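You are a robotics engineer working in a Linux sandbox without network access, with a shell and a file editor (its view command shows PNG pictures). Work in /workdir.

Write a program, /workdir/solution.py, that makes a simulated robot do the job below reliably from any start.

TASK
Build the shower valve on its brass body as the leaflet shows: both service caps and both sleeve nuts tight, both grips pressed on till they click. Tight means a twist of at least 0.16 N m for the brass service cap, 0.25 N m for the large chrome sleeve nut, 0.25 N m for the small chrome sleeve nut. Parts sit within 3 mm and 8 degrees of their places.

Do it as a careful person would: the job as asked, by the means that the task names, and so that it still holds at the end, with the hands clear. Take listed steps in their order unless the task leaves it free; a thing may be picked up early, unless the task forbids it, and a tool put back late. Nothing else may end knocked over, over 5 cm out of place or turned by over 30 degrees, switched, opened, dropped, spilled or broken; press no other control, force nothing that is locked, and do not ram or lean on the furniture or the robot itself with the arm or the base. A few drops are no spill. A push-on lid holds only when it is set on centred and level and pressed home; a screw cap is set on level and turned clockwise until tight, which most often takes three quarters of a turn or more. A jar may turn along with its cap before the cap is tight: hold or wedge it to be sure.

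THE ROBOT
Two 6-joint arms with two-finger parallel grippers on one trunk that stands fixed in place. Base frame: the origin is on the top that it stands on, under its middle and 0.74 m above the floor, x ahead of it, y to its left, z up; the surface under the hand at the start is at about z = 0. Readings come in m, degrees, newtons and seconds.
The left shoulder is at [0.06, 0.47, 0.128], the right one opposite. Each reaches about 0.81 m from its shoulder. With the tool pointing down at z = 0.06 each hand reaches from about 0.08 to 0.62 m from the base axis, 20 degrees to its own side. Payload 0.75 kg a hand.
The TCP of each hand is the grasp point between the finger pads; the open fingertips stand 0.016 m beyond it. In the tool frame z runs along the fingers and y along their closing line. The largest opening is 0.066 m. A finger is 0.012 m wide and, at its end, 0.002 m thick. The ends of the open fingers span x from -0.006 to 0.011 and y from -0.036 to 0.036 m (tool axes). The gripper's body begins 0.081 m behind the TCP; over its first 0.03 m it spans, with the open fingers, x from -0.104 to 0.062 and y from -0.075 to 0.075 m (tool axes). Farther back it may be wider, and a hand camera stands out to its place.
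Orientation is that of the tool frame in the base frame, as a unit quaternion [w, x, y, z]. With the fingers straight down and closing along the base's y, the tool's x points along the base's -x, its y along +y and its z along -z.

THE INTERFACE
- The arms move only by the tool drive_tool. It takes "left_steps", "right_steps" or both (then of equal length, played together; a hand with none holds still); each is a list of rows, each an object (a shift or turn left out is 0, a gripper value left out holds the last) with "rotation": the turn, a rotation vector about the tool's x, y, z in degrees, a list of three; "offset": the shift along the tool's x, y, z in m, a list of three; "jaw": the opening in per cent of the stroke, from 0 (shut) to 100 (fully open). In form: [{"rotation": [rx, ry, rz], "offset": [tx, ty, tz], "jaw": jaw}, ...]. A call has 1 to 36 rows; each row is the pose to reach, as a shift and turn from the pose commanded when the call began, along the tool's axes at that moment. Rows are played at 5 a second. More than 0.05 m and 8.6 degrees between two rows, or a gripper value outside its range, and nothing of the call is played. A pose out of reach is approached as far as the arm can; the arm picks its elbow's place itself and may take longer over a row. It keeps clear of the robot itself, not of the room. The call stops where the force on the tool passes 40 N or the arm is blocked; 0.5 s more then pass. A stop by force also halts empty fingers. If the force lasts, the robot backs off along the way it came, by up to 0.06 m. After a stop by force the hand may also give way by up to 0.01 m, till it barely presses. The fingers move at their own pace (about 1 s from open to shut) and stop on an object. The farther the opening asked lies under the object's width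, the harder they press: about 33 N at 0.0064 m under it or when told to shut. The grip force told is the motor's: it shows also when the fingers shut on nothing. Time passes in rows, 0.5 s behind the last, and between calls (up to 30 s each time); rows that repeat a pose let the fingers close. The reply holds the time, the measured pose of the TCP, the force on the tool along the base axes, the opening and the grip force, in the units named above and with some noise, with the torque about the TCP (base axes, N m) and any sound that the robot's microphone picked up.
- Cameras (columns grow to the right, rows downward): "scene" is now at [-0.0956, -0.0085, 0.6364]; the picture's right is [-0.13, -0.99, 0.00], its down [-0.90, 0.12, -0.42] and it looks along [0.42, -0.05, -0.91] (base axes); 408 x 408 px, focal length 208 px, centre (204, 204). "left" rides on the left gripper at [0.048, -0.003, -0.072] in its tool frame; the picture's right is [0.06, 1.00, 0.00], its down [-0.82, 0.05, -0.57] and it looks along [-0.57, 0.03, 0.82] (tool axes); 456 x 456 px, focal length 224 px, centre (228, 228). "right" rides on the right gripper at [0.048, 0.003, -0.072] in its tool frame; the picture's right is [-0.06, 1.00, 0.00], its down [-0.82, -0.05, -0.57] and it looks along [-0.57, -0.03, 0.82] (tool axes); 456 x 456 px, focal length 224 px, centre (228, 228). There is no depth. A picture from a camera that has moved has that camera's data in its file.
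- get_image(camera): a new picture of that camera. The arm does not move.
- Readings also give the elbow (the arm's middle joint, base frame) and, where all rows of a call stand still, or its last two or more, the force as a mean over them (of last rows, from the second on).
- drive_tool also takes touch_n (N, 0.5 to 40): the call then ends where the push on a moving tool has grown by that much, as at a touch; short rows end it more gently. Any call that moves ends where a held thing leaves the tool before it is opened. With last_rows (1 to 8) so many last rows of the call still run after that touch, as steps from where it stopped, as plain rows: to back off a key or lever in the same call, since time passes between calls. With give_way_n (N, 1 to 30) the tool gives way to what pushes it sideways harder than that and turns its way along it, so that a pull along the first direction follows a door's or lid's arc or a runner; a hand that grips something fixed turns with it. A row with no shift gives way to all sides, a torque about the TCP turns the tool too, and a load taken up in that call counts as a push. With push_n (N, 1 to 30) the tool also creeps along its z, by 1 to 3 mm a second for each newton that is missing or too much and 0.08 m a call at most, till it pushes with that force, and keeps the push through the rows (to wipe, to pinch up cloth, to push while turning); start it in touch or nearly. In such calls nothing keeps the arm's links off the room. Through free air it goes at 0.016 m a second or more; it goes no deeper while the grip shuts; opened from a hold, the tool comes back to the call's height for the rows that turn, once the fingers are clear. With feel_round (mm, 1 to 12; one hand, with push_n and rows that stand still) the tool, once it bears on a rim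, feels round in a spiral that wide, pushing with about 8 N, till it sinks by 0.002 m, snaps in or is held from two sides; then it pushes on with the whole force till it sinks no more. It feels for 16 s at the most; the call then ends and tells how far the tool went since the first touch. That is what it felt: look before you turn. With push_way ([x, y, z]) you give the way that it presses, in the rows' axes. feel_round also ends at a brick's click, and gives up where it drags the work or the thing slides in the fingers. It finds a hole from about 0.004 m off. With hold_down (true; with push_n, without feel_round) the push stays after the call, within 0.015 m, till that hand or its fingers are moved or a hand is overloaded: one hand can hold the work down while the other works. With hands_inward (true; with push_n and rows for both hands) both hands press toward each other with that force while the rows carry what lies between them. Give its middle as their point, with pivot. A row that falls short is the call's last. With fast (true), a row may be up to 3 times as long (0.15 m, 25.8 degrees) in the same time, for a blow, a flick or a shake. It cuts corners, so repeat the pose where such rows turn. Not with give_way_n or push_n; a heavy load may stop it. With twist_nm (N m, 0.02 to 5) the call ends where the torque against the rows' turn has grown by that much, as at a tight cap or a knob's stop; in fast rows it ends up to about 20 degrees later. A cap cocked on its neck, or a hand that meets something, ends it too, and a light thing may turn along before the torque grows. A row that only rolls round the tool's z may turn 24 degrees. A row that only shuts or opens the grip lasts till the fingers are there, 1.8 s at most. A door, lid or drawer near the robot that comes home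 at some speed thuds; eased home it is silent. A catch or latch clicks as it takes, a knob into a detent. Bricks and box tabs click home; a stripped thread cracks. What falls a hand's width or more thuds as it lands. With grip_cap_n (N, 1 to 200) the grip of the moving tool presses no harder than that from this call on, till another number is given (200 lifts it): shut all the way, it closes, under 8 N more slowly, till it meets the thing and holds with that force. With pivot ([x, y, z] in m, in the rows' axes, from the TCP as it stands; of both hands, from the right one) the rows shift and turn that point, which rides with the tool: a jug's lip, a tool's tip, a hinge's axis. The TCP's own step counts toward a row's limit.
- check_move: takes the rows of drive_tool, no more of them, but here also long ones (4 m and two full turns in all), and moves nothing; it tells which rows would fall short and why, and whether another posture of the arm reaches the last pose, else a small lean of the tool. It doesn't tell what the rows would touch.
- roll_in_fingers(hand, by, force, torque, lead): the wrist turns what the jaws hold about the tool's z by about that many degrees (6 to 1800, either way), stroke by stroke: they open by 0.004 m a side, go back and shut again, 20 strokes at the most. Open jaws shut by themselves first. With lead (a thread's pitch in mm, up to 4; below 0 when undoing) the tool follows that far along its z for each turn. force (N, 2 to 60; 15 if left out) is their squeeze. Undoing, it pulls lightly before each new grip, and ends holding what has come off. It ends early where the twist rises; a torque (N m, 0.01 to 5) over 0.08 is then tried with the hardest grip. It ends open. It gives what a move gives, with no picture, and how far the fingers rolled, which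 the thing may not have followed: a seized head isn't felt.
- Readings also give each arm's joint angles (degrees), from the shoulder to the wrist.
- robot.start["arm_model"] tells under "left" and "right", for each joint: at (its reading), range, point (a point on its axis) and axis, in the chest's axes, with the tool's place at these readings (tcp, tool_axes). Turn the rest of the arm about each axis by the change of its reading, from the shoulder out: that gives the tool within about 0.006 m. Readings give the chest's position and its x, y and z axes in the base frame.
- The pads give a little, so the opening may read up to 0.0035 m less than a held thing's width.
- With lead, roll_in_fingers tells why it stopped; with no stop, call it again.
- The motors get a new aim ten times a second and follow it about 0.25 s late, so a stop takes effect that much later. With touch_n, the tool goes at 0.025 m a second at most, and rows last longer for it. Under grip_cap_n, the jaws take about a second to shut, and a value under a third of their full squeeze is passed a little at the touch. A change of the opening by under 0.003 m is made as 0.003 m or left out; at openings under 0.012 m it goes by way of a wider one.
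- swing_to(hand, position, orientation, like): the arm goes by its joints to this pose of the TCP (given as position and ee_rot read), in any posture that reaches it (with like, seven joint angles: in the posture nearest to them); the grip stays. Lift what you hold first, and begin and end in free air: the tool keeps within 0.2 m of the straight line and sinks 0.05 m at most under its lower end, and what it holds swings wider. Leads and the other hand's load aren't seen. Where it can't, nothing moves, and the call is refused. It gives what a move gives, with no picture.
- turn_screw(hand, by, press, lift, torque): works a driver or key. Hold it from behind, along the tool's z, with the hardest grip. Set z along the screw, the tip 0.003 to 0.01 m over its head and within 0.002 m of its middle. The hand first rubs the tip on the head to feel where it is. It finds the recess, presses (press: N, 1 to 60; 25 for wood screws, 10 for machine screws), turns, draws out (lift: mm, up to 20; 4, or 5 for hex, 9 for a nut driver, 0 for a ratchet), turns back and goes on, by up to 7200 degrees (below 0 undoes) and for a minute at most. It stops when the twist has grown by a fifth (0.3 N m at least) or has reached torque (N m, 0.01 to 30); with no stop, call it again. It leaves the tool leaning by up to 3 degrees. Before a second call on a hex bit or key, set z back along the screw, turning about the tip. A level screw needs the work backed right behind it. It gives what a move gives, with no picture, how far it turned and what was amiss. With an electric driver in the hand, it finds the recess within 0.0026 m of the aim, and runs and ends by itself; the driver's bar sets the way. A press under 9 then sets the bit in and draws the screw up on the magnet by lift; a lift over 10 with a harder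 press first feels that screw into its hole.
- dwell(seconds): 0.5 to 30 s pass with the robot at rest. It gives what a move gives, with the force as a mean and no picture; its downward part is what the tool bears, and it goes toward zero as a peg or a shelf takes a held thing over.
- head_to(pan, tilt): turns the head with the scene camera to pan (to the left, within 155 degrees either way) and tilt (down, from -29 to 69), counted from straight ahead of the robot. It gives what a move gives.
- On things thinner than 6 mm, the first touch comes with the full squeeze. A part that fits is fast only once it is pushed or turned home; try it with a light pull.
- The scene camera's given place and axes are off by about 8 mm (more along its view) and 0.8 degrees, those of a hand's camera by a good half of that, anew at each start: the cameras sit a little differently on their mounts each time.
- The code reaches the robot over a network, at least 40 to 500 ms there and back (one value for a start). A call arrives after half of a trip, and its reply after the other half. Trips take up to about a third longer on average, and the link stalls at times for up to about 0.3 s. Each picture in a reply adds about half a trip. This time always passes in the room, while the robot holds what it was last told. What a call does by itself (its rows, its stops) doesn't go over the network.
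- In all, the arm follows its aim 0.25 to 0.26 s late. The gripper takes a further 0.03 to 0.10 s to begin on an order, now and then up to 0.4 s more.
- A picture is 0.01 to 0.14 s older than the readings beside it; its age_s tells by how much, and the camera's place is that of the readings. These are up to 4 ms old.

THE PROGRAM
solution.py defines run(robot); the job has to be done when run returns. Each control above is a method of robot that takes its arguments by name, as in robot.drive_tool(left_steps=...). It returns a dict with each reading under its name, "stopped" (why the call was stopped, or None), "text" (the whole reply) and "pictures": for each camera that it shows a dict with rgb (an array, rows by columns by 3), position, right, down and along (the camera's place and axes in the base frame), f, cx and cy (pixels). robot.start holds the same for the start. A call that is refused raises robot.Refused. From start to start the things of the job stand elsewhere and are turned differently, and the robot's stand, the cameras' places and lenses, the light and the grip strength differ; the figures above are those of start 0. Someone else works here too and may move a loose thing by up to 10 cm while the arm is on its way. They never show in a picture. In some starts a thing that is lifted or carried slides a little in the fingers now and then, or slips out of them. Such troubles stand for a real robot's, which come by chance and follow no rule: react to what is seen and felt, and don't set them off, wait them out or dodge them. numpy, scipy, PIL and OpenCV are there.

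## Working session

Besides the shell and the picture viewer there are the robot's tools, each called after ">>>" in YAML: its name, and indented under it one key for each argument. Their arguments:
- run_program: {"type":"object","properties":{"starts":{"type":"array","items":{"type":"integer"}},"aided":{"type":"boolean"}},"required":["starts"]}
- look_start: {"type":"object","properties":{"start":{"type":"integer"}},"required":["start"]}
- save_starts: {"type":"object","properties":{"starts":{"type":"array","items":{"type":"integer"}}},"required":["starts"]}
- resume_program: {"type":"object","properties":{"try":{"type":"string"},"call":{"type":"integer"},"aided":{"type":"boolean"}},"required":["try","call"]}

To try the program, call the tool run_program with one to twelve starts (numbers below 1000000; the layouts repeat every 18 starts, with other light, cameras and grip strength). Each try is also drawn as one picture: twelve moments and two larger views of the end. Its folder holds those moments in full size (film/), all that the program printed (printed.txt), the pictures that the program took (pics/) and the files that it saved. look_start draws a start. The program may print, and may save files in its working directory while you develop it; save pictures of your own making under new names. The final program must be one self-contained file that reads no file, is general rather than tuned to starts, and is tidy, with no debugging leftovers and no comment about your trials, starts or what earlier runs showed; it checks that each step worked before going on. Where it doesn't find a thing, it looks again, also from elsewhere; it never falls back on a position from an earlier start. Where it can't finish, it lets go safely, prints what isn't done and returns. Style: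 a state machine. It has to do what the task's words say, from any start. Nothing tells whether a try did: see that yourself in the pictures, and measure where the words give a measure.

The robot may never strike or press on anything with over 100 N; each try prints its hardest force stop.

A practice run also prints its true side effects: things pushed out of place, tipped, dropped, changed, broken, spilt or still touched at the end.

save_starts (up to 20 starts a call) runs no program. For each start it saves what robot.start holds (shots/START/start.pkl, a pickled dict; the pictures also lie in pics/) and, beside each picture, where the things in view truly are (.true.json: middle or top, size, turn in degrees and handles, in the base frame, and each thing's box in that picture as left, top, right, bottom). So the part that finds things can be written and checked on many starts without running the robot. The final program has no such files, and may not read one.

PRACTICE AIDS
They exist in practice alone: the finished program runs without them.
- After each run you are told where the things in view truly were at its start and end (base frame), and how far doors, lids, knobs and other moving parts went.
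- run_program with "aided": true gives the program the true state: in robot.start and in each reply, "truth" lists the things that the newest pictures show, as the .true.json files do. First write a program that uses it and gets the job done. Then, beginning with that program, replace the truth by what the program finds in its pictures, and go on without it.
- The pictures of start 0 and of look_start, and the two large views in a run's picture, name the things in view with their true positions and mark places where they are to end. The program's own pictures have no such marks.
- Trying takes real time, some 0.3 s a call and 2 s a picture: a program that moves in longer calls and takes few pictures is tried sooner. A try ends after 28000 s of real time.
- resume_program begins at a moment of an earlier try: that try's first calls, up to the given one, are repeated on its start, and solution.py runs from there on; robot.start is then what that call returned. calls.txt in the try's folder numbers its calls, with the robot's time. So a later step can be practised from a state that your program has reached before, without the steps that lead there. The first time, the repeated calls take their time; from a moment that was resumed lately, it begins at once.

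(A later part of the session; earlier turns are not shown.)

```bash
cd /workdir; tar czf bak/src_027b.tgz src; cat src/a_geometry.py src/d_arm.py
```

```text
from collections import Counter
from contextlib import suppress
from copy import copy
from functools import cache, cached_property

import cv2
import numpy as np
from scipy.spatial.transform import Rotation

MM = 0.001
DEG = np.pi / 180
UP = np.array([0.0, 0.0, 1.0])


class Trouble(Exception):
    """A step did not work out."""


# --------------------------------------------------------------------------
# Geometry. Poses are 4 x 4 matrices; lengths are metres, angles radians.
# --------------------------------------------------------------------------

def rot_z(angle):
    c, s = np.cos(angle), np.sin(angle)
    return np.array([[c, -s, 0], [s, c, 0], [0, 0, 1]])


def rot_y(angle):
    c, s = np.cos(angle), np.sin(angle)
    return np.array([[c, 0, s], [0, 1, 0], [-s, 0, c]])


def turn(vector):
    return cv2.Rodrigues(np.asarray(vector, float))[0]


def turn_vector(rotation):
    return Rotation.from_matrix(rotation).as_rotvec()


def pose(position=(0, 0, 0), rotation=None):
    matrix = np.eye(4)
    matrix[:3, 3] = position
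    if rotation is not None:
        matrix[:3, :3] = rotation
    return matrix


def inverse(matrix):
    return pose(-matrix[:3, :3].T @ matrix[:3, 3], matrix[:3, :3].T)


def apply(matrix, points):
    return np.asarray(points) @ matrix[:3, :3].T + matrix[:3, 3]


def nudged(matrix, change):
    """The pose shifted by change[:3] and turned about its origin by change[3:]."""
    return pose(matrix[:3, 3] + change[:3], turn(change[3:]) @ matrix[:3, :3])


def difference(target, origin):
    """The change that takes origin to target; the reverse of nudged."""
    return np.r_[target[:3, 3] - origin[:3, 3], turn_vector(target[:3, :3] @ origin[:3, :3].T)]


def raised(matrix, height):
    return pose(matrix[:3, 3] + height * UP, matrix[:3, :3])


def line(start, end, step):
    """The poses after start on the straight way to end."""
    change = difference(end, start)
    count = int(norm(change[:3]) / step) + 1
    return [nudged(start, change * k / count) for k in range(1, count + 1)]


def eased(poses):
    """The poses after the first, with the last step taken ever more slowly."""
    before = poses[max(len(poses) - 2, 0)]
    step = difference(poses[-1], before)
    return poses[1:-1] + [nudged(before, share * step) for share in (0.5, 0.75, 0.88, 0.95, 1)]


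def norm(vector):
    return float(np.linalg.norm(vector))


def unit(vectors):
    return vectors / (np.linalg.norm(vectors, axis=-1, keepdims=True) + 1e-12)


def turn_between(start, end):
    """The smallest rotation that takes one direction to another."""
    axis = np.cross(start, end)
    return turn(unit(axis) * np.arctan2(norm(axis), np.dot(start, end)))


def all_round(frame):
    """A frame turned about its z in even steps."""
    return [frame @ pose(rotation=rot_z(yaw)) for yaw in np.arange(0, 360, 10) * DEG]


def circle(count):
    angles = np.linspace(0, 2 * np.pi, count, endpoint=False)
    return np.c_[np.cos(angles), np.sin(angles), 0 * angles]


def grid(xs, ys, z=0.0):
    return np.stack(np.meshgrid(xs, ys, [z], indexing="ij"), -1)[:, :, 0]


def slopes(function, size, step=1e-6):
    """The value of a function at zero and its Jacobian there."""
    value = function(np.zeros(size))
    return value, np.stack([(function(step * e) - value) / step for e in np.eye(size)], -1)


# --------------------------------------------------------------------------
# Kinematics of one arm, with its six moving joints.
# --------------------------------------------------------------------------

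UPPER_ARM = np.array([0.05955, 0.0, 0.3])
FOREARM = 0.3
WRIST_TO_TCP = 0.1997
ELBOW_OFFSET = np.arctan2(UPPER_ARM[0], UPPER_ARM[2])
WRIST_REACH = 0.598
JOINT_LOW = np.array([-170, -98, 15, -80, 8, -167]) * DEG
JOINT_HIGH = np.array([170, 66, 168, 80, 122, 167]) * DEG
ROLL_LIMIT = 160 * DEG


def forward(joints, shoulder):
    upper = rot_z(joints[0]) @ rot_y(joints[1])
    fore = upper @ rot_y(joints[2])
    tool = fore @ rot_z(joints[3]) @ rot_y(joints[4]) @ rot_z(joints[5])
    return pose(shoulder + upper @ UPPER_ARM + FOREARM * fore[:, 2] + WRIST_TO_TCP * tool[:, 2], tool)


def solve_joints(tool, shoulder):
    """Elbow-up joint angles; the elbow is straight if the pose is out of reach."""
    wrist = tool[:3, 3] - WRIST_TO_TCP * tool[:3, 2] - shoulder
    heading = np.arctan2(wrist[1], wrist[0])
    upper = norm(UPPER_ARM)
    bend = np.arccos(np.clip((wrist @ wrist - upper ** 2 - FOREARM ** 2) / (2 * upper * FOREARM), -1, 1))
    lift = (np.arctan2(norm(wrist[:2]), wrist[2]) - ELBOW_OFFSET
            - np.arctan2(FOREARM * np.sin(bend), upper + FOREARM * np.cos(bend)))
    elbow = bend + ELBOW_OFFSET
    hand = (rot_z(heading) @ rot_y(lift + elbow)).T @ tool[:3, :3]
    return np.array([heading, lift, elbow, np.arctan2(hand[1, 2], hand[0, 2]),
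                     np.arccos(np.clip(hand[2, 2], -1, 1)), np.arctan2(hand[2, 1], -hand[2, 0])])


def gravity_load(joints):
    """Rough torques of the arm's own weight on the shoulder, elbow and wrist joints."""
    fore = joints[1] + joints[2]
    tool_out = np.sin(fore) * np.cos(joints[4]) + np.cos(fore) * np.cos(joints[3]) * np.sin(joints[4])
    roll = -0.62 * np.sin(fore) * np.sin(joints[3]) * np.sin(joints[4])
    elbow = 3.35 * np.sin(fore) + 0.62 * tool_out
    return np.array([elbow + 6.05 * np.sin(joints[1] + ELBOW_OFFSET), elbow, roll, 0.62 * tool_out])



# --------------------------------------------------------------------------
# An arm. Its readings differ from its true pose by joint offsets, sag and the
# fit of its base, which are learned from pictures of the board. Its joints
# trail their commands by their friction, which is learned from every move.
# Poses are true ones unless they are called commands.
# --------------------------------------------------------------------------

OFFSETS, MOUNT, SAG, BASE_SHIFT, BASE_TILT = slice(0, 6), slice(6, 12), slice(12, 16), slice(16, 19), slice(19, 21)
ERROR_SIGMA = np.r_[np.array([1.5, 1.5, 1.5, 3, 3, 2]) * DEG, [6 * MM] * 3, [0.5 * DEG] * 3,
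                    np.array([0.1, 0.3, 1.0, 1.0]) * DEG, np.array([6, 6, 2]) * MM, [0.8 * DEG] * 2]
STIFFNESS = np.array([300, 300, 300, 80, 80, 10.0])
FRICTION = np.array([0.12, 0.1, 0.3, 0.2, 0.2, 0.2]) * DEG
FRICTION_PER_LOAD = np.array([0.085, 0.03, 0, 0]) * DEG
DROOP_PER_LOAD = np.array([0.09, 0, 0, 0]) * DEG
LEAD_GAIN = 4
TRIM_GAIN = np.array([0.75, 0.75, 0.6])
ROW_SHIFT = 35 * MM
ROW_TURN = 7.5 * DEG
MAX_ROWS = 36


class Arm:
    def __init__(self, robot, side):
        self.robot, self.side = robot, side
        start = robot.start
        self.sign = 1 if side == "left" else -1
        self.shoulder = np.array(start["chest position"]) + start["arm_model"][side]["point"][1]
        self.errors = np.zeros(len(ERROR_SIGMA))
        self.lead, self.trim = np.zeros(6), np.zeros(6)
        self.jaw = FULL_OPENING
        self.heard = ""
        self.take(start)
        self.planned = self.joints
        self.command = forward(self.joints, self.shoulder)
        picture = Picture(start["pictures"][side])
        self.tint = picture.tint
        self.nominal_mount = inverse(self.command) @ picture.camera

    # ---- readings and the model of their errors

    def take(self, reply):
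        self.reply = reply
        w, x, y, z = reply[self.side + "_ee_rot"]
        read = pose(reply[self.side + "_position"], Rotation.from_quat([x, y, z, w]).as_matrix())
        self.joints = solve_joints(read, self.shoulder)
        self.opening = reply[self.side + "_opening"]
        self.heard += "".join(line for line in reply["text"].split("\n") if line.startswith("heard"))

    def base(self, errors):
        return pose(self.shoulder + errors[BASE_SHIFT], turn(np.r_[errors[BASE_TILT], 0]))

    @staticmethod
    def offsets(joints, errors):
        return errors[OFFSETS] + np.r_[0, errors[SAG] * gravity_load(joints), 0]

    def tool_at(self, joints, errors):
        return self.base(errors) @ forward(joints + self.offsets(joints, errors), 0)

    def mount_at(self, errors):
        return nudged(self.nominal_mount, errors[MOUNT])

    @property
    def tool(self):
        return self.tool_at(self.joints, self.errors)

    @property
    def mount(self):
        return self.mount_at(self.errors)

    def joints_for(self, tool):
        joints = solve_joints(inverse(self.base(self.errors)) @ tool, 0)
        return joints - self.offsets(joints - self.errors[OFFSETS], self.errors)

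    def stretch(self, tool):
        """The distance from the shoulder to the wrist."""
        return norm(tool[:3, 3] - WRIST_TO_TCP * tool[:3, 2] - self.shoulder - self.errors[BASE_SHIFT])

    def reaches(self, *tools):
        """Whether the arm gets to these poses, and from one to another without swinging a joint round."""
        if max(map(self.stretch, tools)) > WRIST_REACH:
            return False
        joints = np.array([self.joints_for(tool) for tool in tools])
        return bool(((joints > JOINT_LOW) & (joints < JOINT_HIGH) & (np.ptp(joints, axis=0) < 45 * DEG)).all())

    def look(self):
        picture = Picture(self.robot.get_image(camera=self.side)["pictures"][self.side], self.tint)
        self.tint = picture.tint
        self.joints = solve_joints(picture.camera @ inverse(self.nominal_mount), self.shoulder)
        picture.joints, picture.opening = self.joints, self.opening
        self.place_camera(picture)
        return picture

    def place_camera(self, picture):
        picture.mount = self.mount
        picture.camera = self.tool_at(picture.joints, self.errors) @ picture.mount
        picture.fingers = finger_mask(picture, 2)

    # ---- poses in the arm's own terms

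    def heading(self, point):
        return np.arctan2(point[1] - self.shoulder[1], point[0] - self.shoulder[0])

    def radius(self, point):
        return norm((point - self.shoulder)[:2])

    def roll(self, tool):
        return solve_joints(tool, self.shoulder)[5]

    def point(self, heading, radius, height):
        return np.r_[self.shoulder[:2] + radius * np.array([np.cos(heading), np.sin(heading)]), height]

    def facing(self, point, roll=0.0, lean=0.0, sway=0.0):
        """Fingers down at a point: the last joint at roll, their tips leaning outward and swaying to the left."""
        tool = pose(point, rot_z(self.heading(point)) @ turn([sway, -lean, 0]) @ rot_y(np.pi))
        return tool @ pose(rotation=rot_z(roll - self.roll(tool)))

    def terms(self, tool):
        """Heading, radius, height, roll, lean and sway of a pose."""
        point = tool[:3, 3]
        sway, lean, _ = turn_vector(turn_between(-UP, tool[:3, 2] @ rot_z(self.heading(point)))) * [1, -1, 0]
        return np.array([self.heading(point), self.radius(point), point[2], self.roll(tool), lean, sway])

    def nearest(self, terms):
        """The pose with these terms, or else the nearest in reach that leans and sways otherwise."""
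        point = self.point(*terms[:3])
        roll, lean, sway = terms[3:]
        for share in np.arange(0, 1.01, 0.04):
            for aim in (60 * DEG, 0.0):
                tool = self.facing(point, np.clip(roll, -ROLL_LIMIT, ROLL_LIMIT) if share else roll,
                                   lean + share * (aim - lean), sway * (1 - share))
                if self.reaches(tool):
                    return tool
        raise Trouble(f"the {self.side} hand cannot reach {point.round(3)}")

    def lifted(self, tool, height):
        """The pose over this one with the fingertips at a height, turned as little as the arm's reach asks."""
        roll, terms = self.roll(tool), self.terms(above(tool, height))
        terms[3] = np.clip(np.unwrap([roll, terms[3]])[1], -max(ROLL_LIMIT, -roll), max(ROLL_LIMIT, roll))
        return self.nearest(terms)

    def path(self, *waypoints):
        """The poses after the first waypoint, through the others, swinging round the shoulder."""
        poses = []
        for start, end in zip(waypoints, waypoints[1:]):
            first, last = self.terms(start), self.terms(end)
            step = last - first
            length = norm([step[0] * max(first[1], last[1]), step[1], step[2]])
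            angle = norm([step[0] - step[3], step[4], step[5]]) + 0.3 * norm(step[4:])
            count = int(np.ceil(max(length / ROW_SHIFT, angle / ROW_TURN) - 1e-3))
            poses += [self.nearest(first + step * k / count) for k in range(1, count)] + [end] * (count > 0)
        return poses

    # ---- motion

    def play(self, commands, **options):
        """Plays commands. Gives why the robot stopped them, or None."""
        poses, previous = [], self.command
        for command in commands:
            change = difference(command, previous)
            only_rolls = np.allclose(command[:3, 2:], previous[:3, 2:], atol=1e-6)
            count = int(np.ceil(max(norm(change[:3]) / 0.048, norm(change[3:]) / ((23 if only_rolls else 8.3) * DEG), 1e-6)))
            poses += [nudged(previous, change * k / count) for k in range(1, count + 1)]
            previous = command
        for first in range(0, len(poses), MAX_ROWS):
            chunk = poses[first:first + MAX_ROWS]
            steps = [inverse(self.command) @ command for command in chunk]
            rows = [{"offset": step[:3, 3].tolist(), "rotation": (turn_vector(step[:3, :3]) / DEG).tolist(),
                     "jaw": 100 * self.jaw / FULL_OPENING} for step in steps]
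            self.take(self.robot.drive_tool(**{self.side + "_steps": rows}, **options))
            self.command = chunk[-1]
            if self.reply["stopped"] or "out of reach" in self.reply["text"]:
                self.command = forward(self.joints, self.shoulder)
                return self.reply["stopped"]
        return None

    def give(self, joints):
        """How far each joint gives, and how far the tool gives, for each newton that it presses down."""
        here = self.tool_at(joints, self.errors)
        lever = slopes(lambda change: here[2, 3:] - self.tool_at(joints + change, self.errors)[2, 3:], 6)[1][0]
        return lever / STIFFNESS, lever @ (lever / STIFFNESS)

    def follow(self, poses, force=0.0, **options):
        """Follows poses, leading each joint by its droop and friction and pressing down with a force."""
        commands = []
        for tool, push in zip(poses, np.broadcast_to(force, len(poses))):
            joints = self.joints_for(tool)
            load = gravity_load(joints)
            friction = FRICTION + np.r_[0, FRICTION_PER_LOAD * np.abs(load), 0]
            self.lead = np.clip(self.lead + LEAD_GAIN * (joints - self.planned), -friction, friction)
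            self.planned = joints
            aim = joints + self.lead - np.r_[0, DROOP_PER_LOAD * load, 0] + (push * self.give(joints)[0] if push else 0)
            commands.append(nudged(forward(aim, self.shoulder), self.trim))
        return self.play(commands, **options)

    def go(self, poses):
        """A move through free air, which has to arrive."""
        stopped = self.follow(poses + poses[-1:])
        if stopped:
            raise Trouble(f"the {self.side} hand was stopped: {stopped}")
        miss = difference(self.tool, poses[-1])
        if norm(miss[:3]) > 25 * MM or norm(miss[3:]) > 10 * DEG:
            raise Trouble(f"the {self.side} hand did not arrive")

    def correct(self, target, point):
        """Trims the commands by most of what a point that rides with the tool misses its place by."""
        tool = self.tool
        shift = TRIM_GAIN * (apply(target, point) - apply(tool, point))
        rotation = 0.4 * difference(target, tool)[3:]
        self.trim += np.r_[shift - np.cross(rotation, tool[:3, :3] @ point), rotation]

    def creep(self, start, end, point=(0, 0, 0), legs=3):
        """Goes slowly and straight from the pose last aimed at to another, correcting after each leg."""
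        poses = line(start, end, min(2.5 * MM, norm(difference(end, start)[:3]) / (2 * legs) + 1e-6))
        for leg in np.array_split(np.arange(len(poses)), min(legs, len(poses))):
            self.correct(start, point)
            self.go([poses[i] for i in leg])
            start = poses[leg[-1]]

    def resync_roll(self):
        """With the wrist free, takes out what the command's roll is reckoned wrongly by after a stop."""
        ahead = self.roll(self.command) - self.joints[5]
        self.command = self.command @ pose(rotation=rot_z(np.clip(ahead, -0.3 * DEG, 0.3 * DEG) - ahead))

    def set_jaw(self, opening):
        self.jaw = float(np.clip(opening, 0, FULL_OPENING))
        return self.play([self.command] * 2)


SIGHT_SIGMA = np.array([0.4 * MM] * 3 + [0.1 * DEG] * 3)


class Calibration:
    """The body's pose and both arms' errors, fitted to sightings of the board and of the fingers."""

    def __init__(self, arms, body):
        self.arms = arms
        self.prior = np.r_[body[:2, 3], np.arctan2(body[1, 0], body[0, 0]), 0 * ERROR_SIGMA, 0 * ERROR_SIGMA]
        self.sigma = np.r_[0.02, 0.02, 4 * DEG, ERROR_SIGMA, ERROR_SIGMA]
        self.scaled = np.zeros(len(self.sigma))
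        self.sightings, self.linear = [], []

    @property
    def body(self):
        return self.body_at(self.prior + self.scaled * self.sigma)

    @staticmethod
    def body_at(values):
        return pose([values[0], values[1], 0], rot_z(values[2]))

    def unknowns(self, arm):
        """Where the body's place and this arm's errors are among all the unknowns."""
        return np.r_[0:3, 3 + self.arms.index(arm) * len(ERROR_SIGMA) + np.arange(len(ERROR_SIGMA))]

    def add_board(self, arm, joints, camera, information):
        """A camera pose that was measured in the body's frame."""
        def predicted(values):
            return inverse(self.body_at(values)) @ arm.tool_at(joints, values[3:]) @ arm.mount_at(values[3:])
        self.add(arm, predicted, camera, information, SIGHT_SIGMA)

    def add_fingers(self, arm, mount, information):
        """A camera pose that was measured in the tool's frame."""
        self.add(arm, lambda values: arm.mount_at(values[3:]), mount, information, 0.6 * SIGHT_SIGMA)

    def add(self, arm, predicted, measured, information, slop):
        total = information - information @ np.linalg.solve(information + np.diag(1 / slop ** 2), information)
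        values, vectors = np.linalg.eigh((total + total.T) / 2)
        weight = np.sqrt(np.maximum(values, 0))[:, None] * vectors.T
        self.sightings.append((self.unknowns(arm), lambda unknowns: weight @ difference(predicted(unknowns), measured)))
        self.linear.append(self.linearised(*self.sightings[-1]))
        self.solve()

    def linearised(self, index, misses):
        here = self.scaled[index]
        value, part = slopes(lambda step: misses(self.prior[index] + (here + step) * self.sigma[index]), len(index), 1e-4)
        jacobian = np.zeros((6, len(self.sigma)))
        jacobian[:, index] = part
        return value - part @ here, jacobian

    def solve(self):
        values, jacobians = map(np.array, zip(*self.linear))
        weights = np.ones(len(values))
        for _ in range(8):
            rows = (jacobians * weights[:, None, None]).reshape(-1, len(self.sigma))
            self.scaled = -np.linalg.solve(rows.T @ rows + np.eye(len(self.sigma)), rows.T @ (values * weights[:, None]).ravel())
            weights = (1 + ((values + jacobians @ self.scaled) ** 2).sum(1) / 16) ** -0.5
        for arm in self.arms:
            arm.errors = (self.scaled * self.sigma)[self.unknowns(arm)[3:]]

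    def refine(self):
        """Fits again from the present estimate, to take out what linearising has left."""
        self.linear = [self.linearised(*sighting) for sighting in self.sightings]
        self.solve()
```

```bash
cd /workdir; cat src/c_parts.py src/c_spot.py
```

```text
# --------------------------------------------------------------------------
# The loose parts. Each is a stack of cylinders; its frame lies in the middle
# of its foot, with z along its axis.
# --------------------------------------------------------------------------

BACKGROUND, GREEN, RED, BLUE, BRASS, WHITE, BLACK, GREY, CHROME, HOLLOW = range(10)
UPRIGHT, LYING, INVERTED = range(3)


class Kind:
    """A kind of part. Tiers are (foot, top, radius, colour of the side, colour of the ends), in mm.

    The keys are the tiers that are easiest to spot from above when it is upright, lying and inverted.
    """

    def __init__(self, name, keys, tiers):
        self.name, self.keys = name, keys
        tiers = np.array(tiers, float)
        self.foot, self.top, self.radii = tiers[:, :3].T * MM
        self.colours = tiers[:, 3:].astype(int)
        self.height, self.radius = self.top.max(), self.radii.max()
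        slope = np.arctan2(self.radius - self.radii[0], self.foot[self.radii.argmax()])
        self.tilts = (0.0, np.pi / 2 - slope, np.pi)
        self.rims = np.vstack([radius * circle(16) + level * UP for foot, top, radius in zip(self.foot, self.top, self.radii)
                               for level in (foot, top) if top - foot > 0.1 * MM])

    def resting(self, tilt, under=(1, 0, 0)):
        """Its pose on the table, middle over the origin, tilted toward a given side of it."""
        rotation = rot_y(tilt) @ rot_z(-np.arctan2(under[1], under[0]))
        lowest = (np.array([self.foot, self.top]) * np.cos(tilt) - self.radii * np.sin(tilt)).min()
        return pose([*(-self.height / 2 * rotation[:2, 2]), -lowest], rotation)

    def distance(self, points):
        """How far points in the part's frame are at least from it."""
        radius, height = np.linalg.norm(points[..., :2], axis=-1, keepdims=True), points[..., 2:]
        return np.maximum(radius - self.radii, np.maximum(self.foot - height, height - self.top)).min(-1)

    def edges(self, eye):
        """Points on the rims and on the sides' outlines, with their tangents and outward directions."""
        points, tangents, outward = [], [], []
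        for foot, top, radius in zip(self.foot, self.top, self.radii):
            ring = circle(int(12 + radius / (0.6 * MM)))
            for level in (top,) if top - foot < MM else (foot, top):
                points.append(radius * ring + level * UP)
                tangents.append(np.cross(UP, ring))
                outward.append(ring)
            levels = np.arange(foot + MM, top - 0.5 * MM, 2 * MM)
            if norm(eye[:2]) > 1.3 * radius and len(levels):
                for angle in np.arctan2(eye[1], eye[0]) + np.array([-1, 1]) * np.arccos(radius / norm(eye[:2])):
                    out = np.tile([np.cos(angle), np.sin(angle), 0], (len(levels), 1))
                    points.append(radius * out + levels[:, None] * UP)
                    tangents.append(0 * out + UP)
                    outward.append(out)
        return np.vstack(points), np.vstack(tangents), np.vstack(outward)


KINDS = {kind.name: kind for kind in (
    Kind("strainer", (2, 2, 0), [(0, 2, 7.5, BLACK, BLACK), (2, 24, 7.5, CHROME, CHROME), (24, 30, 7.8, BLACK, BLACK)]),
    Kind("check valve", (1, 1, 1), [(0, 18, 5.55, WHITE, WHITE), (18, 28, 7.8, GREEN, GREEN)]),
    Kind("service cap", (0, 0, 0), [(0, 32.5, 15.4, BRASS, BRASS), (32.5, 34, 7, BRASS, BRASS), (-0.05, 0, 11.8, BLACK, BLACK)]),
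    Kind("thermostat cartridge", (4, 4), [
        (0, 8, 15.5, BRASS, BRASS), (8, 18, 15.5, CHROME, CHROME), (18, 28.5, 15.5, BRASS, BRASS),
        (28.5, 32.3, 19.5, BRASS, BRASS), (32.3, 47, 12.5, WHITE, WHITE), (47, 66, 4.5, BRASS, BRASS)]),
    Kind("flow cartridge", (4, 4), [
        (0, 8, 12, BLUE, BLUE), (8, 15, 12, CHROME, CHROME), (15, 25, 12, BLUE, BLUE),
        (25, 28.7, 15.5, BLUE, BLUE), (28.7, 39, 9.7, WHITE, WHITE), (39, 58, 4, BRASS, BRASS)]),
    Kind("large nut", (1, 0, 2), [(0, 22, 25.3, CHROME, CHROME), (22, 22.05, 13, HOLLOW, HOLLOW), (-0.05, 0, 21, HOLLOW, HOLLOW)]),
    Kind("small nut", (1, 0, 2), [(0, 22, 21.3, CHROME, CHROME), (22, 22.05, 10.3, HOLLOW, HOLLOW), (-0.05, 0, 17, HOLLOW, HOLLOW)]),
    Kind("stop ring", (0, 0), [(0, 9, 19.85, RED, RED), (9, 9.05, 12.8, BACKGROUND, BACKGROUND), (-0.05, 0, 12.8, BACKGROUND, BACKGROUND)]),
    Kind("temperature grip", (1, 0, 0), [(0, 27.5, 22.5, CHROME, CHROME), (27.5, 28, 15.6, RED, RED), (-0.05, 0, 5, BLACK, BLACK)]),
    Kind("flow grip", (1, 0, 0), [(0, 27.5, 18.5, CHROME, CHROME), (27.5, 28, 12.2, BLACK, BLACK), (-0.05, 0, 4.5, BLACK, BLACK)]),
)}


class Part:
    """A part and its pose: on the table, on the body or, while it is held, in the tool's frame."""

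    def __init__(self, kind, place):
        self.kind, self.pose = kind, place
        self.score, self.weight = 0.0, 0.0
        self.studied = False

    @property
    def belief(self):
        return self.score * self.weight / (self.weight + 3)

    def absorb(self, seen):
        """Takes in a sighting; near and recent ones count most."""
        self.weight = 0.75 * self.weight + seen.weight
        share = seen.weight / self.weight
        self.score += share * (seen.score - self.score)
        if seen.score > LIKELY:
            self.pose = nudged(self.pose, share * difference(seen.pose, self.pose))

    def repeats(self, other):
        return (self.kind is other.kind and norm(self.middle - other.middle) < 6 * MM
                and self.pose[:3, 2] @ other.pose[:3, 2] > np.cos(20 * DEG))

    def overlaps(self, other):
        def pierces(first, second):
            axis = apply(inverse(second.pose) @ first.pose, np.linspace(0.1, 0.9, 5)[:, None] * first.kind.height * UP)
            return second.kind.distance(axis).min() < 0.7 * min(first.kind.radii[0], first.kind.height / 2)

        return norm(self.middle - other.middle) < 70 * MM and (pierces(self, other) or pierces(other, self))

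    @property
    def middle(self):
        return apply(self.pose, self.kind.height / 2 * UP)

    @property
    def way(self):
        return UPRIGHT if self.pose[2, 2] > 0.8 else INVERTED if self.pose[2, 2] < -0.8 else LYING

    @property
    def top(self):
        return self.outline()[:, 2].max()

    @property
    def bottom(self):
        return self.outline()[:, 2].min()

    def flipped(self):
        """The part the other way round in the same place."""
        return Part(self.kind, self.pose @ pose(self.kind.height * UP, rot_y(np.pi)))

    def outline(self):
        return apply(self.pose, self.kind.rims)

    def cast(self, eye, rays):
        """The colours and distances that rays from eye meet.

        Chrome is white where it mirrors what is above, and a chrome bore is bright where light passes through it.
        """
        kind, eye, rays = self.kind, apply(inverse(self.pose), eye), rays @ self.pose[:3, :3]
        square = (rays[..., :2] ** 2).sum(-1, keepdims=True) + 1e-12
        middle = -(rays[..., :2] @ eye[:2, None]) / square
        half = middle ** 2 - (eye[:2] @ eye[:2] - kind.radii ** 2) / square
        root = np.sqrt(np.maximum(half, 0))
        ends = [(level - eye[2]) / (rays[..., 2:] + 1e-12) for level in (kind.foot, kind.top)]
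        enter = np.maximum(middle - root, np.minimum(*ends))
        distances = np.where((half > 0) & (enter < np.minimum(middle + root, np.maximum(*ends))), enter, np.inf)
        tier, distance = distances.argmin(-1), distances.min(-1)
        on_end = np.take_along_axis(enter > middle - root, tier[..., None], -1)
        colours = kind.colours[tier, 1 * on_end[..., 0]]
        normals = np.where(on_end, UP, unit((eye + np.minimum(distance, 9)[..., None] * rays) * [1, 1, 0]))
        mirrored = rays - 2 * (rays * normals).sum(-1, keepdims=True) * normals
        colours = np.where(colours == CHROME, np.where(mirrored @ self.pose[2, :3] > 0, WHITE, GREY), colours)
        colours = np.where(colours == HOLLOW, WHITE if self.way == LYING else BLACK, colours)
        return np.where(np.isfinite(distance), colours, BACKGROUND), distance


def ramp(value, low, high):
    return np.clip((value - low) / (high - low), 0, 1)


def likeness(colour, level):
    """How much colours look like each class, from 0 to 1. Level is the brightness of the mat."""
    red, green, blue = np.moveaxis(np.log(colour + 8), -1, 0)
    light = np.maximum(np.maximum(red, green), blue) - np.log(level + 8)
    warm, dark = red - blue, ramp(light, -1.4, -2.0)
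    plain = ramp(np.abs(red - green), 0.4, 0.25) * ramp(np.abs(green - blue), 0.4, 0.25)
    classes = np.zeros(colour.shape[:-1] + (8,), np.float32)
    classes[..., GREEN] = ramp(green - np.maximum(red, blue), 0.05, 0.25)
    classes[..., RED] = ramp(red - np.maximum(green, blue), 0.5, 0.8)
    classes[..., BLUE] = ramp(-warm, 0.55, 0.9)
    classes[..., BRASS] = (ramp(green - blue - 0.3 * light, 0.4, 0.75) * ramp(warm, 0.25, 0.5)
                           * ramp(np.abs(red - green - 0.4), 0.45, 0.3) * (1 - dark))
    classes[..., WHITE] = plain * ramp(warm, -0.17, -0.05) * ramp(light, -0.6, -0.2)
    classes[..., BLACK] = ramp(light - 2 * np.minimum(warm, 0), -0.5, -1.1) * np.maximum(ramp(warm, 0.6, 0.35), dark)
    classes[..., GREY] = plain * ramp(warm, -0.03, -0.15) * ramp(light, -1.5, -0.9)
    wood = ramp(np.abs(warm - 0.65), 0.4, 0.25) * ramp(red - green, 0.42, 0.32)
    classes[..., BACKGROUND] = np.maximum(classes[..., GREY], wood)
    return classes


def part_edges(picture, part):
    """The edges that the part should show in the picture, and the colours on both their sides."""
    eye, to_part = picture.camera[:3, 3], inverse(part.pose)
    points, tangents, outward = part.kind.edges(apply(to_part, eye))
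    pixels, normals = image_normals(picture, to_part @ picture.camera, points, tangents, outward)
    near, far = (np.stack([part.cast(eye, picture.rays(pixels + side * gap * normals))[0] for side in (-1, 1)], 1)
                 for gap in (0.15, 2.0))
    plain = np.isin(near, (BACKGROUND, GREY))
    placed = apply(part.pose, points)
    keep = (part.cast(eye, placed - eye)[1] > 0.995) & (near[:, 0] != near[:, 1]) & ~plain.all(1) & (near == far).all(1)
    keep &= picture.shows(pixels) & ~behind_fingers(picture, placed, pixels)
    return points[keep], pixels[keep], normals[keep], near[keep]


def find_edges(picture, part, reach):
    """Points on the part's edges, their pixels and normals in the picture, and which of them were found."""
    points, pixels, normals, colours = part_edges(picture, part)
    if not len(points):
        return points, pixels, normals, np.zeros(0, bool)
    search = EdgeSearch(picture.rgb, pixels, normals, reach)
    sides = likeness(np.stack([search.inside, search.outside]), picture.level)
    match = np.ones(search.drop.shape[:2])
    for side in (0, 1):
        colour = colours[:, side, None, None]
        change = np.take_along_axis(sides[side] - sides[1 - side], colour, 2)[..., 0]
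        match = np.minimum(match, np.where(np.isin(colour[..., 0], (BACKGROUND, GREY)), 1, change))
    found, strength = search.best(np.linalg.norm(search.drop, axis=2), match > 0.25)
    return points, found, normals, strength > 6


def edge_misses(picture, place, edges, shift=0):
    """By how many pixels the edges that were found miss those of a part in a place."""
    points, found, normals, good = edges
    return ((picture.project(apply(place, points)) + shift - found) * normals).sum(1)[good]


def fit_part(pictures, part, sigma, reaches, slop=1e-3):
    """Refines a part's pose on its edges in some pictures, each of which may be shifted by slop pixels."""
    to_foot = pose(-part.kind.height / 2 * UP)
    start = frame = part.pose @ inverse(to_foot)
    views, shifts = [copy(picture) for picture in pictures], np.zeros((len(pictures), 2))
    for reach in reaches:
        edges = [find_edges(view, Part(part.kind, frame @ to_foot), reach) for view in views]
        if sum(good.sum() for *_, good in edges) < 8:
            return part.pose

        def misses(change):
            moved = nudged(frame, change[:6]) @ to_foot
            return np.concatenate([edge_misses(view, moved, found, shift)
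                                   for view, found, shift in zip(views, edges, change[6:].reshape(-1, 2))])

        change, _ = robust_fit(misses, np.r_[difference(frame, start), shifts.ravel()],
                               np.r_[sigma, [slop] * shifts.size], max(0.4, reach / 6), 1.0)
        frame, shifts = nudged(frame, change[:6]), shifts + change[6:].reshape(-1, 2)
        for view, picture, shift in zip(views, pictures, shifts):
            view.centre = picture.centre + shift
    return frame @ to_foot


# --------------------------------------------------------------------------
# Finding the loose things in a hand camera's picture.
# --------------------------------------------------------------------------

SIGHT_RANGE = 0.45
SURE, LIKELY, UNLIKE = 0.55, 0.4, 0.22
TABLE_SIGMA = [10 * MM, 10 * MM, 1e-6, 1e-5, 1e-5, 15 * DEG]
SHIFT_SIGMA = [0.5 * MM] * 2 + [1e-6] * 4
FREE_SIGMA = [10 * MM] * 3 + [15 * DEG] * 3
HOLDER_BOX = np.array([[-50, -22, 0], [50, 22, 14]]) * MM


def patch(picture, part, count=30):
    """Rays in and round a part's outline, what it should show on them, what they do show, and which are in view."""
    corners = picture.project(part.outline())
    low, high = corners.min(0), corners.max(0)
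    rim = max(0.15 * (high - low).min(), 3)
    pixels = grid(*np.linspace(low - rim, high + rim, count).T)[..., :2]
    eye, rays = picture.camera[:3, 3], picture.rays(pixels)
    colours, distance = part.cast(eye, rays)
    column, row = np.clip(pixels.round().astype(int), 0, picture.size - 1).transpose(2, 0, 1)
    visible = picture.shows(pixels, 0) & ~behind_fingers(picture, eye + rays * np.minimum(distance, 1)[..., None], pixels)
    return rays, colours, distance, picture.classes[row, column], visible & ((high - low).max() < 400)


def resemblance(picture, part):
    """How well the colours in and around a part's outline agree with it, up to 1; None if it is out of view."""
    _, colours, _, classes, visible = patch(picture, part)
    inside = colours != BACKGROUND
    near = visible & (cv2.dilate(inside.astype(np.uint8), np.ones((7, 7))) > 0) & (colours != GREY)
    colours, classes = colours[near], classes[near]
    counts = np.bincount(colours, minlength=8)
    if (visible & inside).sum() < 0.7 * inside.sum() or np.count_nonzero(counts) < 2:
        return None
    scores = [classes[colours == c, c].mean() - classes[colours != c, c or GREY].mean() for c in np.flatnonzero(counts)]
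    return float(np.exp(np.average(np.log(np.maximum(scores, 0.08)), weights=counts[counts > 0] ** 0.5)))


def better_by(classes, first, second, where):
    """By how much a patch agrees better with the first colours than with the second, where they differ."""
    telling = cv2.erode((where & (first != second)).astype(np.uint8), np.ones((3, 3))) > 0
    first, second = (np.take_along_axis(classes, colours[..., None], -1)[telling] for colours in (first, second))
    return float((first - second).sum() / (telling.sum() + 10))


def shows_among(picture, part, others):
    """By how much a picture agrees better with a part among these others than with the others alone."""
    rays, colours, distance, classes, visible = patch(picture, part)
    behind, depths = map(np.array, zip(*(other.cast(picture.camera[:3, 3], rays) for other in others)))
    behind = np.take_along_axis(behind, depths.argmin(0)[None], 0)[0]
    return better_by(classes, colours, behind, visible & (distance < depths.min(0)) & ~np.isin(colours, (BACKGROUND, GREY)))


def right_way_round(picture, part):
    """By how much a picture agrees better with a part than with the same part flipped."""
    rays, colours, _, classes, visible = patch(picture, part, 64)
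    return better_by(classes, colours, part.flipped().cast(picture.camera[:3, 3], rays)[0], visible)


def key_spots(picture, kind, way, floor):
    """Where the picture shows a disc like the kind's key tier: the poses that it may have there, for each spot."""
    cell, key, rest = 2 * MM, kind.keys[way], kind.resting(kind.tilts[way])
    centre = apply(rest, (kind.foot[key] + kind.top[key]) / 2 * UP)
    colour = kind.colours[key, int(way != LYING)]
    span = np.arange(-0.36, 0.36, cell)
    table = picture.camera[:3, 3] * [1, 1, 0] + grid(span, span, floor + centre[2])
    evidence = np.where(picture.fingers, 0, picture.classes[..., {CHROME: WHITE, HOLLOW: BLACK}.get(colour, colour)])
    radius = np.linalg.norm(grid(np.arange(-16, 17), np.arange(-16, 17)), axis=2) * cell
    disc, rim = radius < kind.radii[key], np.abs(radius - kind.radii[key] - 4 * MM) < 2.5 * MM
    response = cv2.filter2D(sample(evidence, picture.project(table)), -1, disc / disc.sum() - rim / rim.sum())
    yaws = np.arange(0, 360, 15 if way == LYING else 360) * DEG
    return [[pose(spot, rot_z(yaw)) @ pose(-centre) @ rest for yaw in yaws]
            for spot in table[(response > 0.25) & (response == cv2.dilate(response, np.ones((9, 9))))]]


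def merit(picture, part):
    """How well a picture bears out a part by its colours and by its edges, up to 1."""
    play = 0.8 * max(1, MM * picture.scale(part.middle))
    edges = find_edges(picture, part, np.ceil(play + 1))
    share = (np.abs(edge_misses(picture, part.pose, edges)) < play).sum() / (len(edges[0]) + 1)
    return float(np.sqrt((resemblance(picture, part) or 0) * max(share, 0.05)))


def examine(picture, part, sigma=TABLE_SIGMA):
    """The part as this picture shows it near its place, with its merit as its score; None if it is out of view."""
    if resemblance(picture, part) is None:
        return None
    reach = np.clip(np.ceil(6 * MM * picture.scale(part.middle)), 5, 12)
    choices = [Part(part.kind, place) for place in (fit_part([picture], part, sigma, (reach, 4, 3, 2)), part.pose)]
    for choice in choices:
        choice.score, choice.weight = merit(picture, choice), (picture.scale(choice.middle) / picture.focal) ** 2
    return max(choices, key=lambda choice: choice.score)


def best_pose(pictures, part, floor):
    """The part as several pictures show it: standing or lying, either way round or, if that is clearly better, askew."""
    def fitted(guess, sigma):
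        guess = Part(kind, fit_part(pictures, guess, sigma, (8, 6, 4, 3, 2), 1.5))
        guess.pose = raised(guess.pose, max(floor - 1.5 * MM - guess.bottom, 0))
        sightings = [(picture, seen) for picture in pictures if (seen := examine(picture, guess, SHIFT_SIGMA))]
        guess.score = sum(seen.score for _, seen in sightings) / len(pictures)
        return sum(right_way_round(*sighting) for sighting in sightings), guess

    kind, spot = part.kind, pose([*part.middle[:2], floor])
    lying = max((Part(kind, frame @ kind.resting(kind.tilts[LYING])) for frame in all_round(spot)),
                key=lambda guess: sum(resemblance(picture, guess) or 0 for picture in pictures))
    levels = [max((fitted(guess, TABLE_SIGMA), fitted(guess.flipped(), TABLE_SIGMA)), key=lambda fit: fit[0])[1]
              for guess in (part, lying, Part(kind, spot))]
    askew = [fitted(level, FREE_SIGMA)[1] for level in levels]
    return max(levels + askew, key=lambda fit: fit.score - 0.1 * (fit in askew))


def locate_holder(picture, body):
    """The pose of the wooden holder, or None."""
    def inside(points, growth):
        return (np.abs(points[..., :2]) < HOLDER_BOX[1, :2] + growth).all(-1)

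    evidence = np.where(picture.fingers, 0.0, 1.0 * is_wood(picture.rgb) - is_mat(picture.rgb))
    xs, ys = picture.camera[:2, 3:] + [-0.25, 0.25]
    score, holder = best_footprint(picture, evidence, 10 * MM, inside, xs, ys, np.arange(0, 180, 10) * DEG, 0.08)
    return holder if score > 0.65 and norm(holder[:3, 3] - apply(body, [0.05, 0, 0])) > 0.11 else None
```

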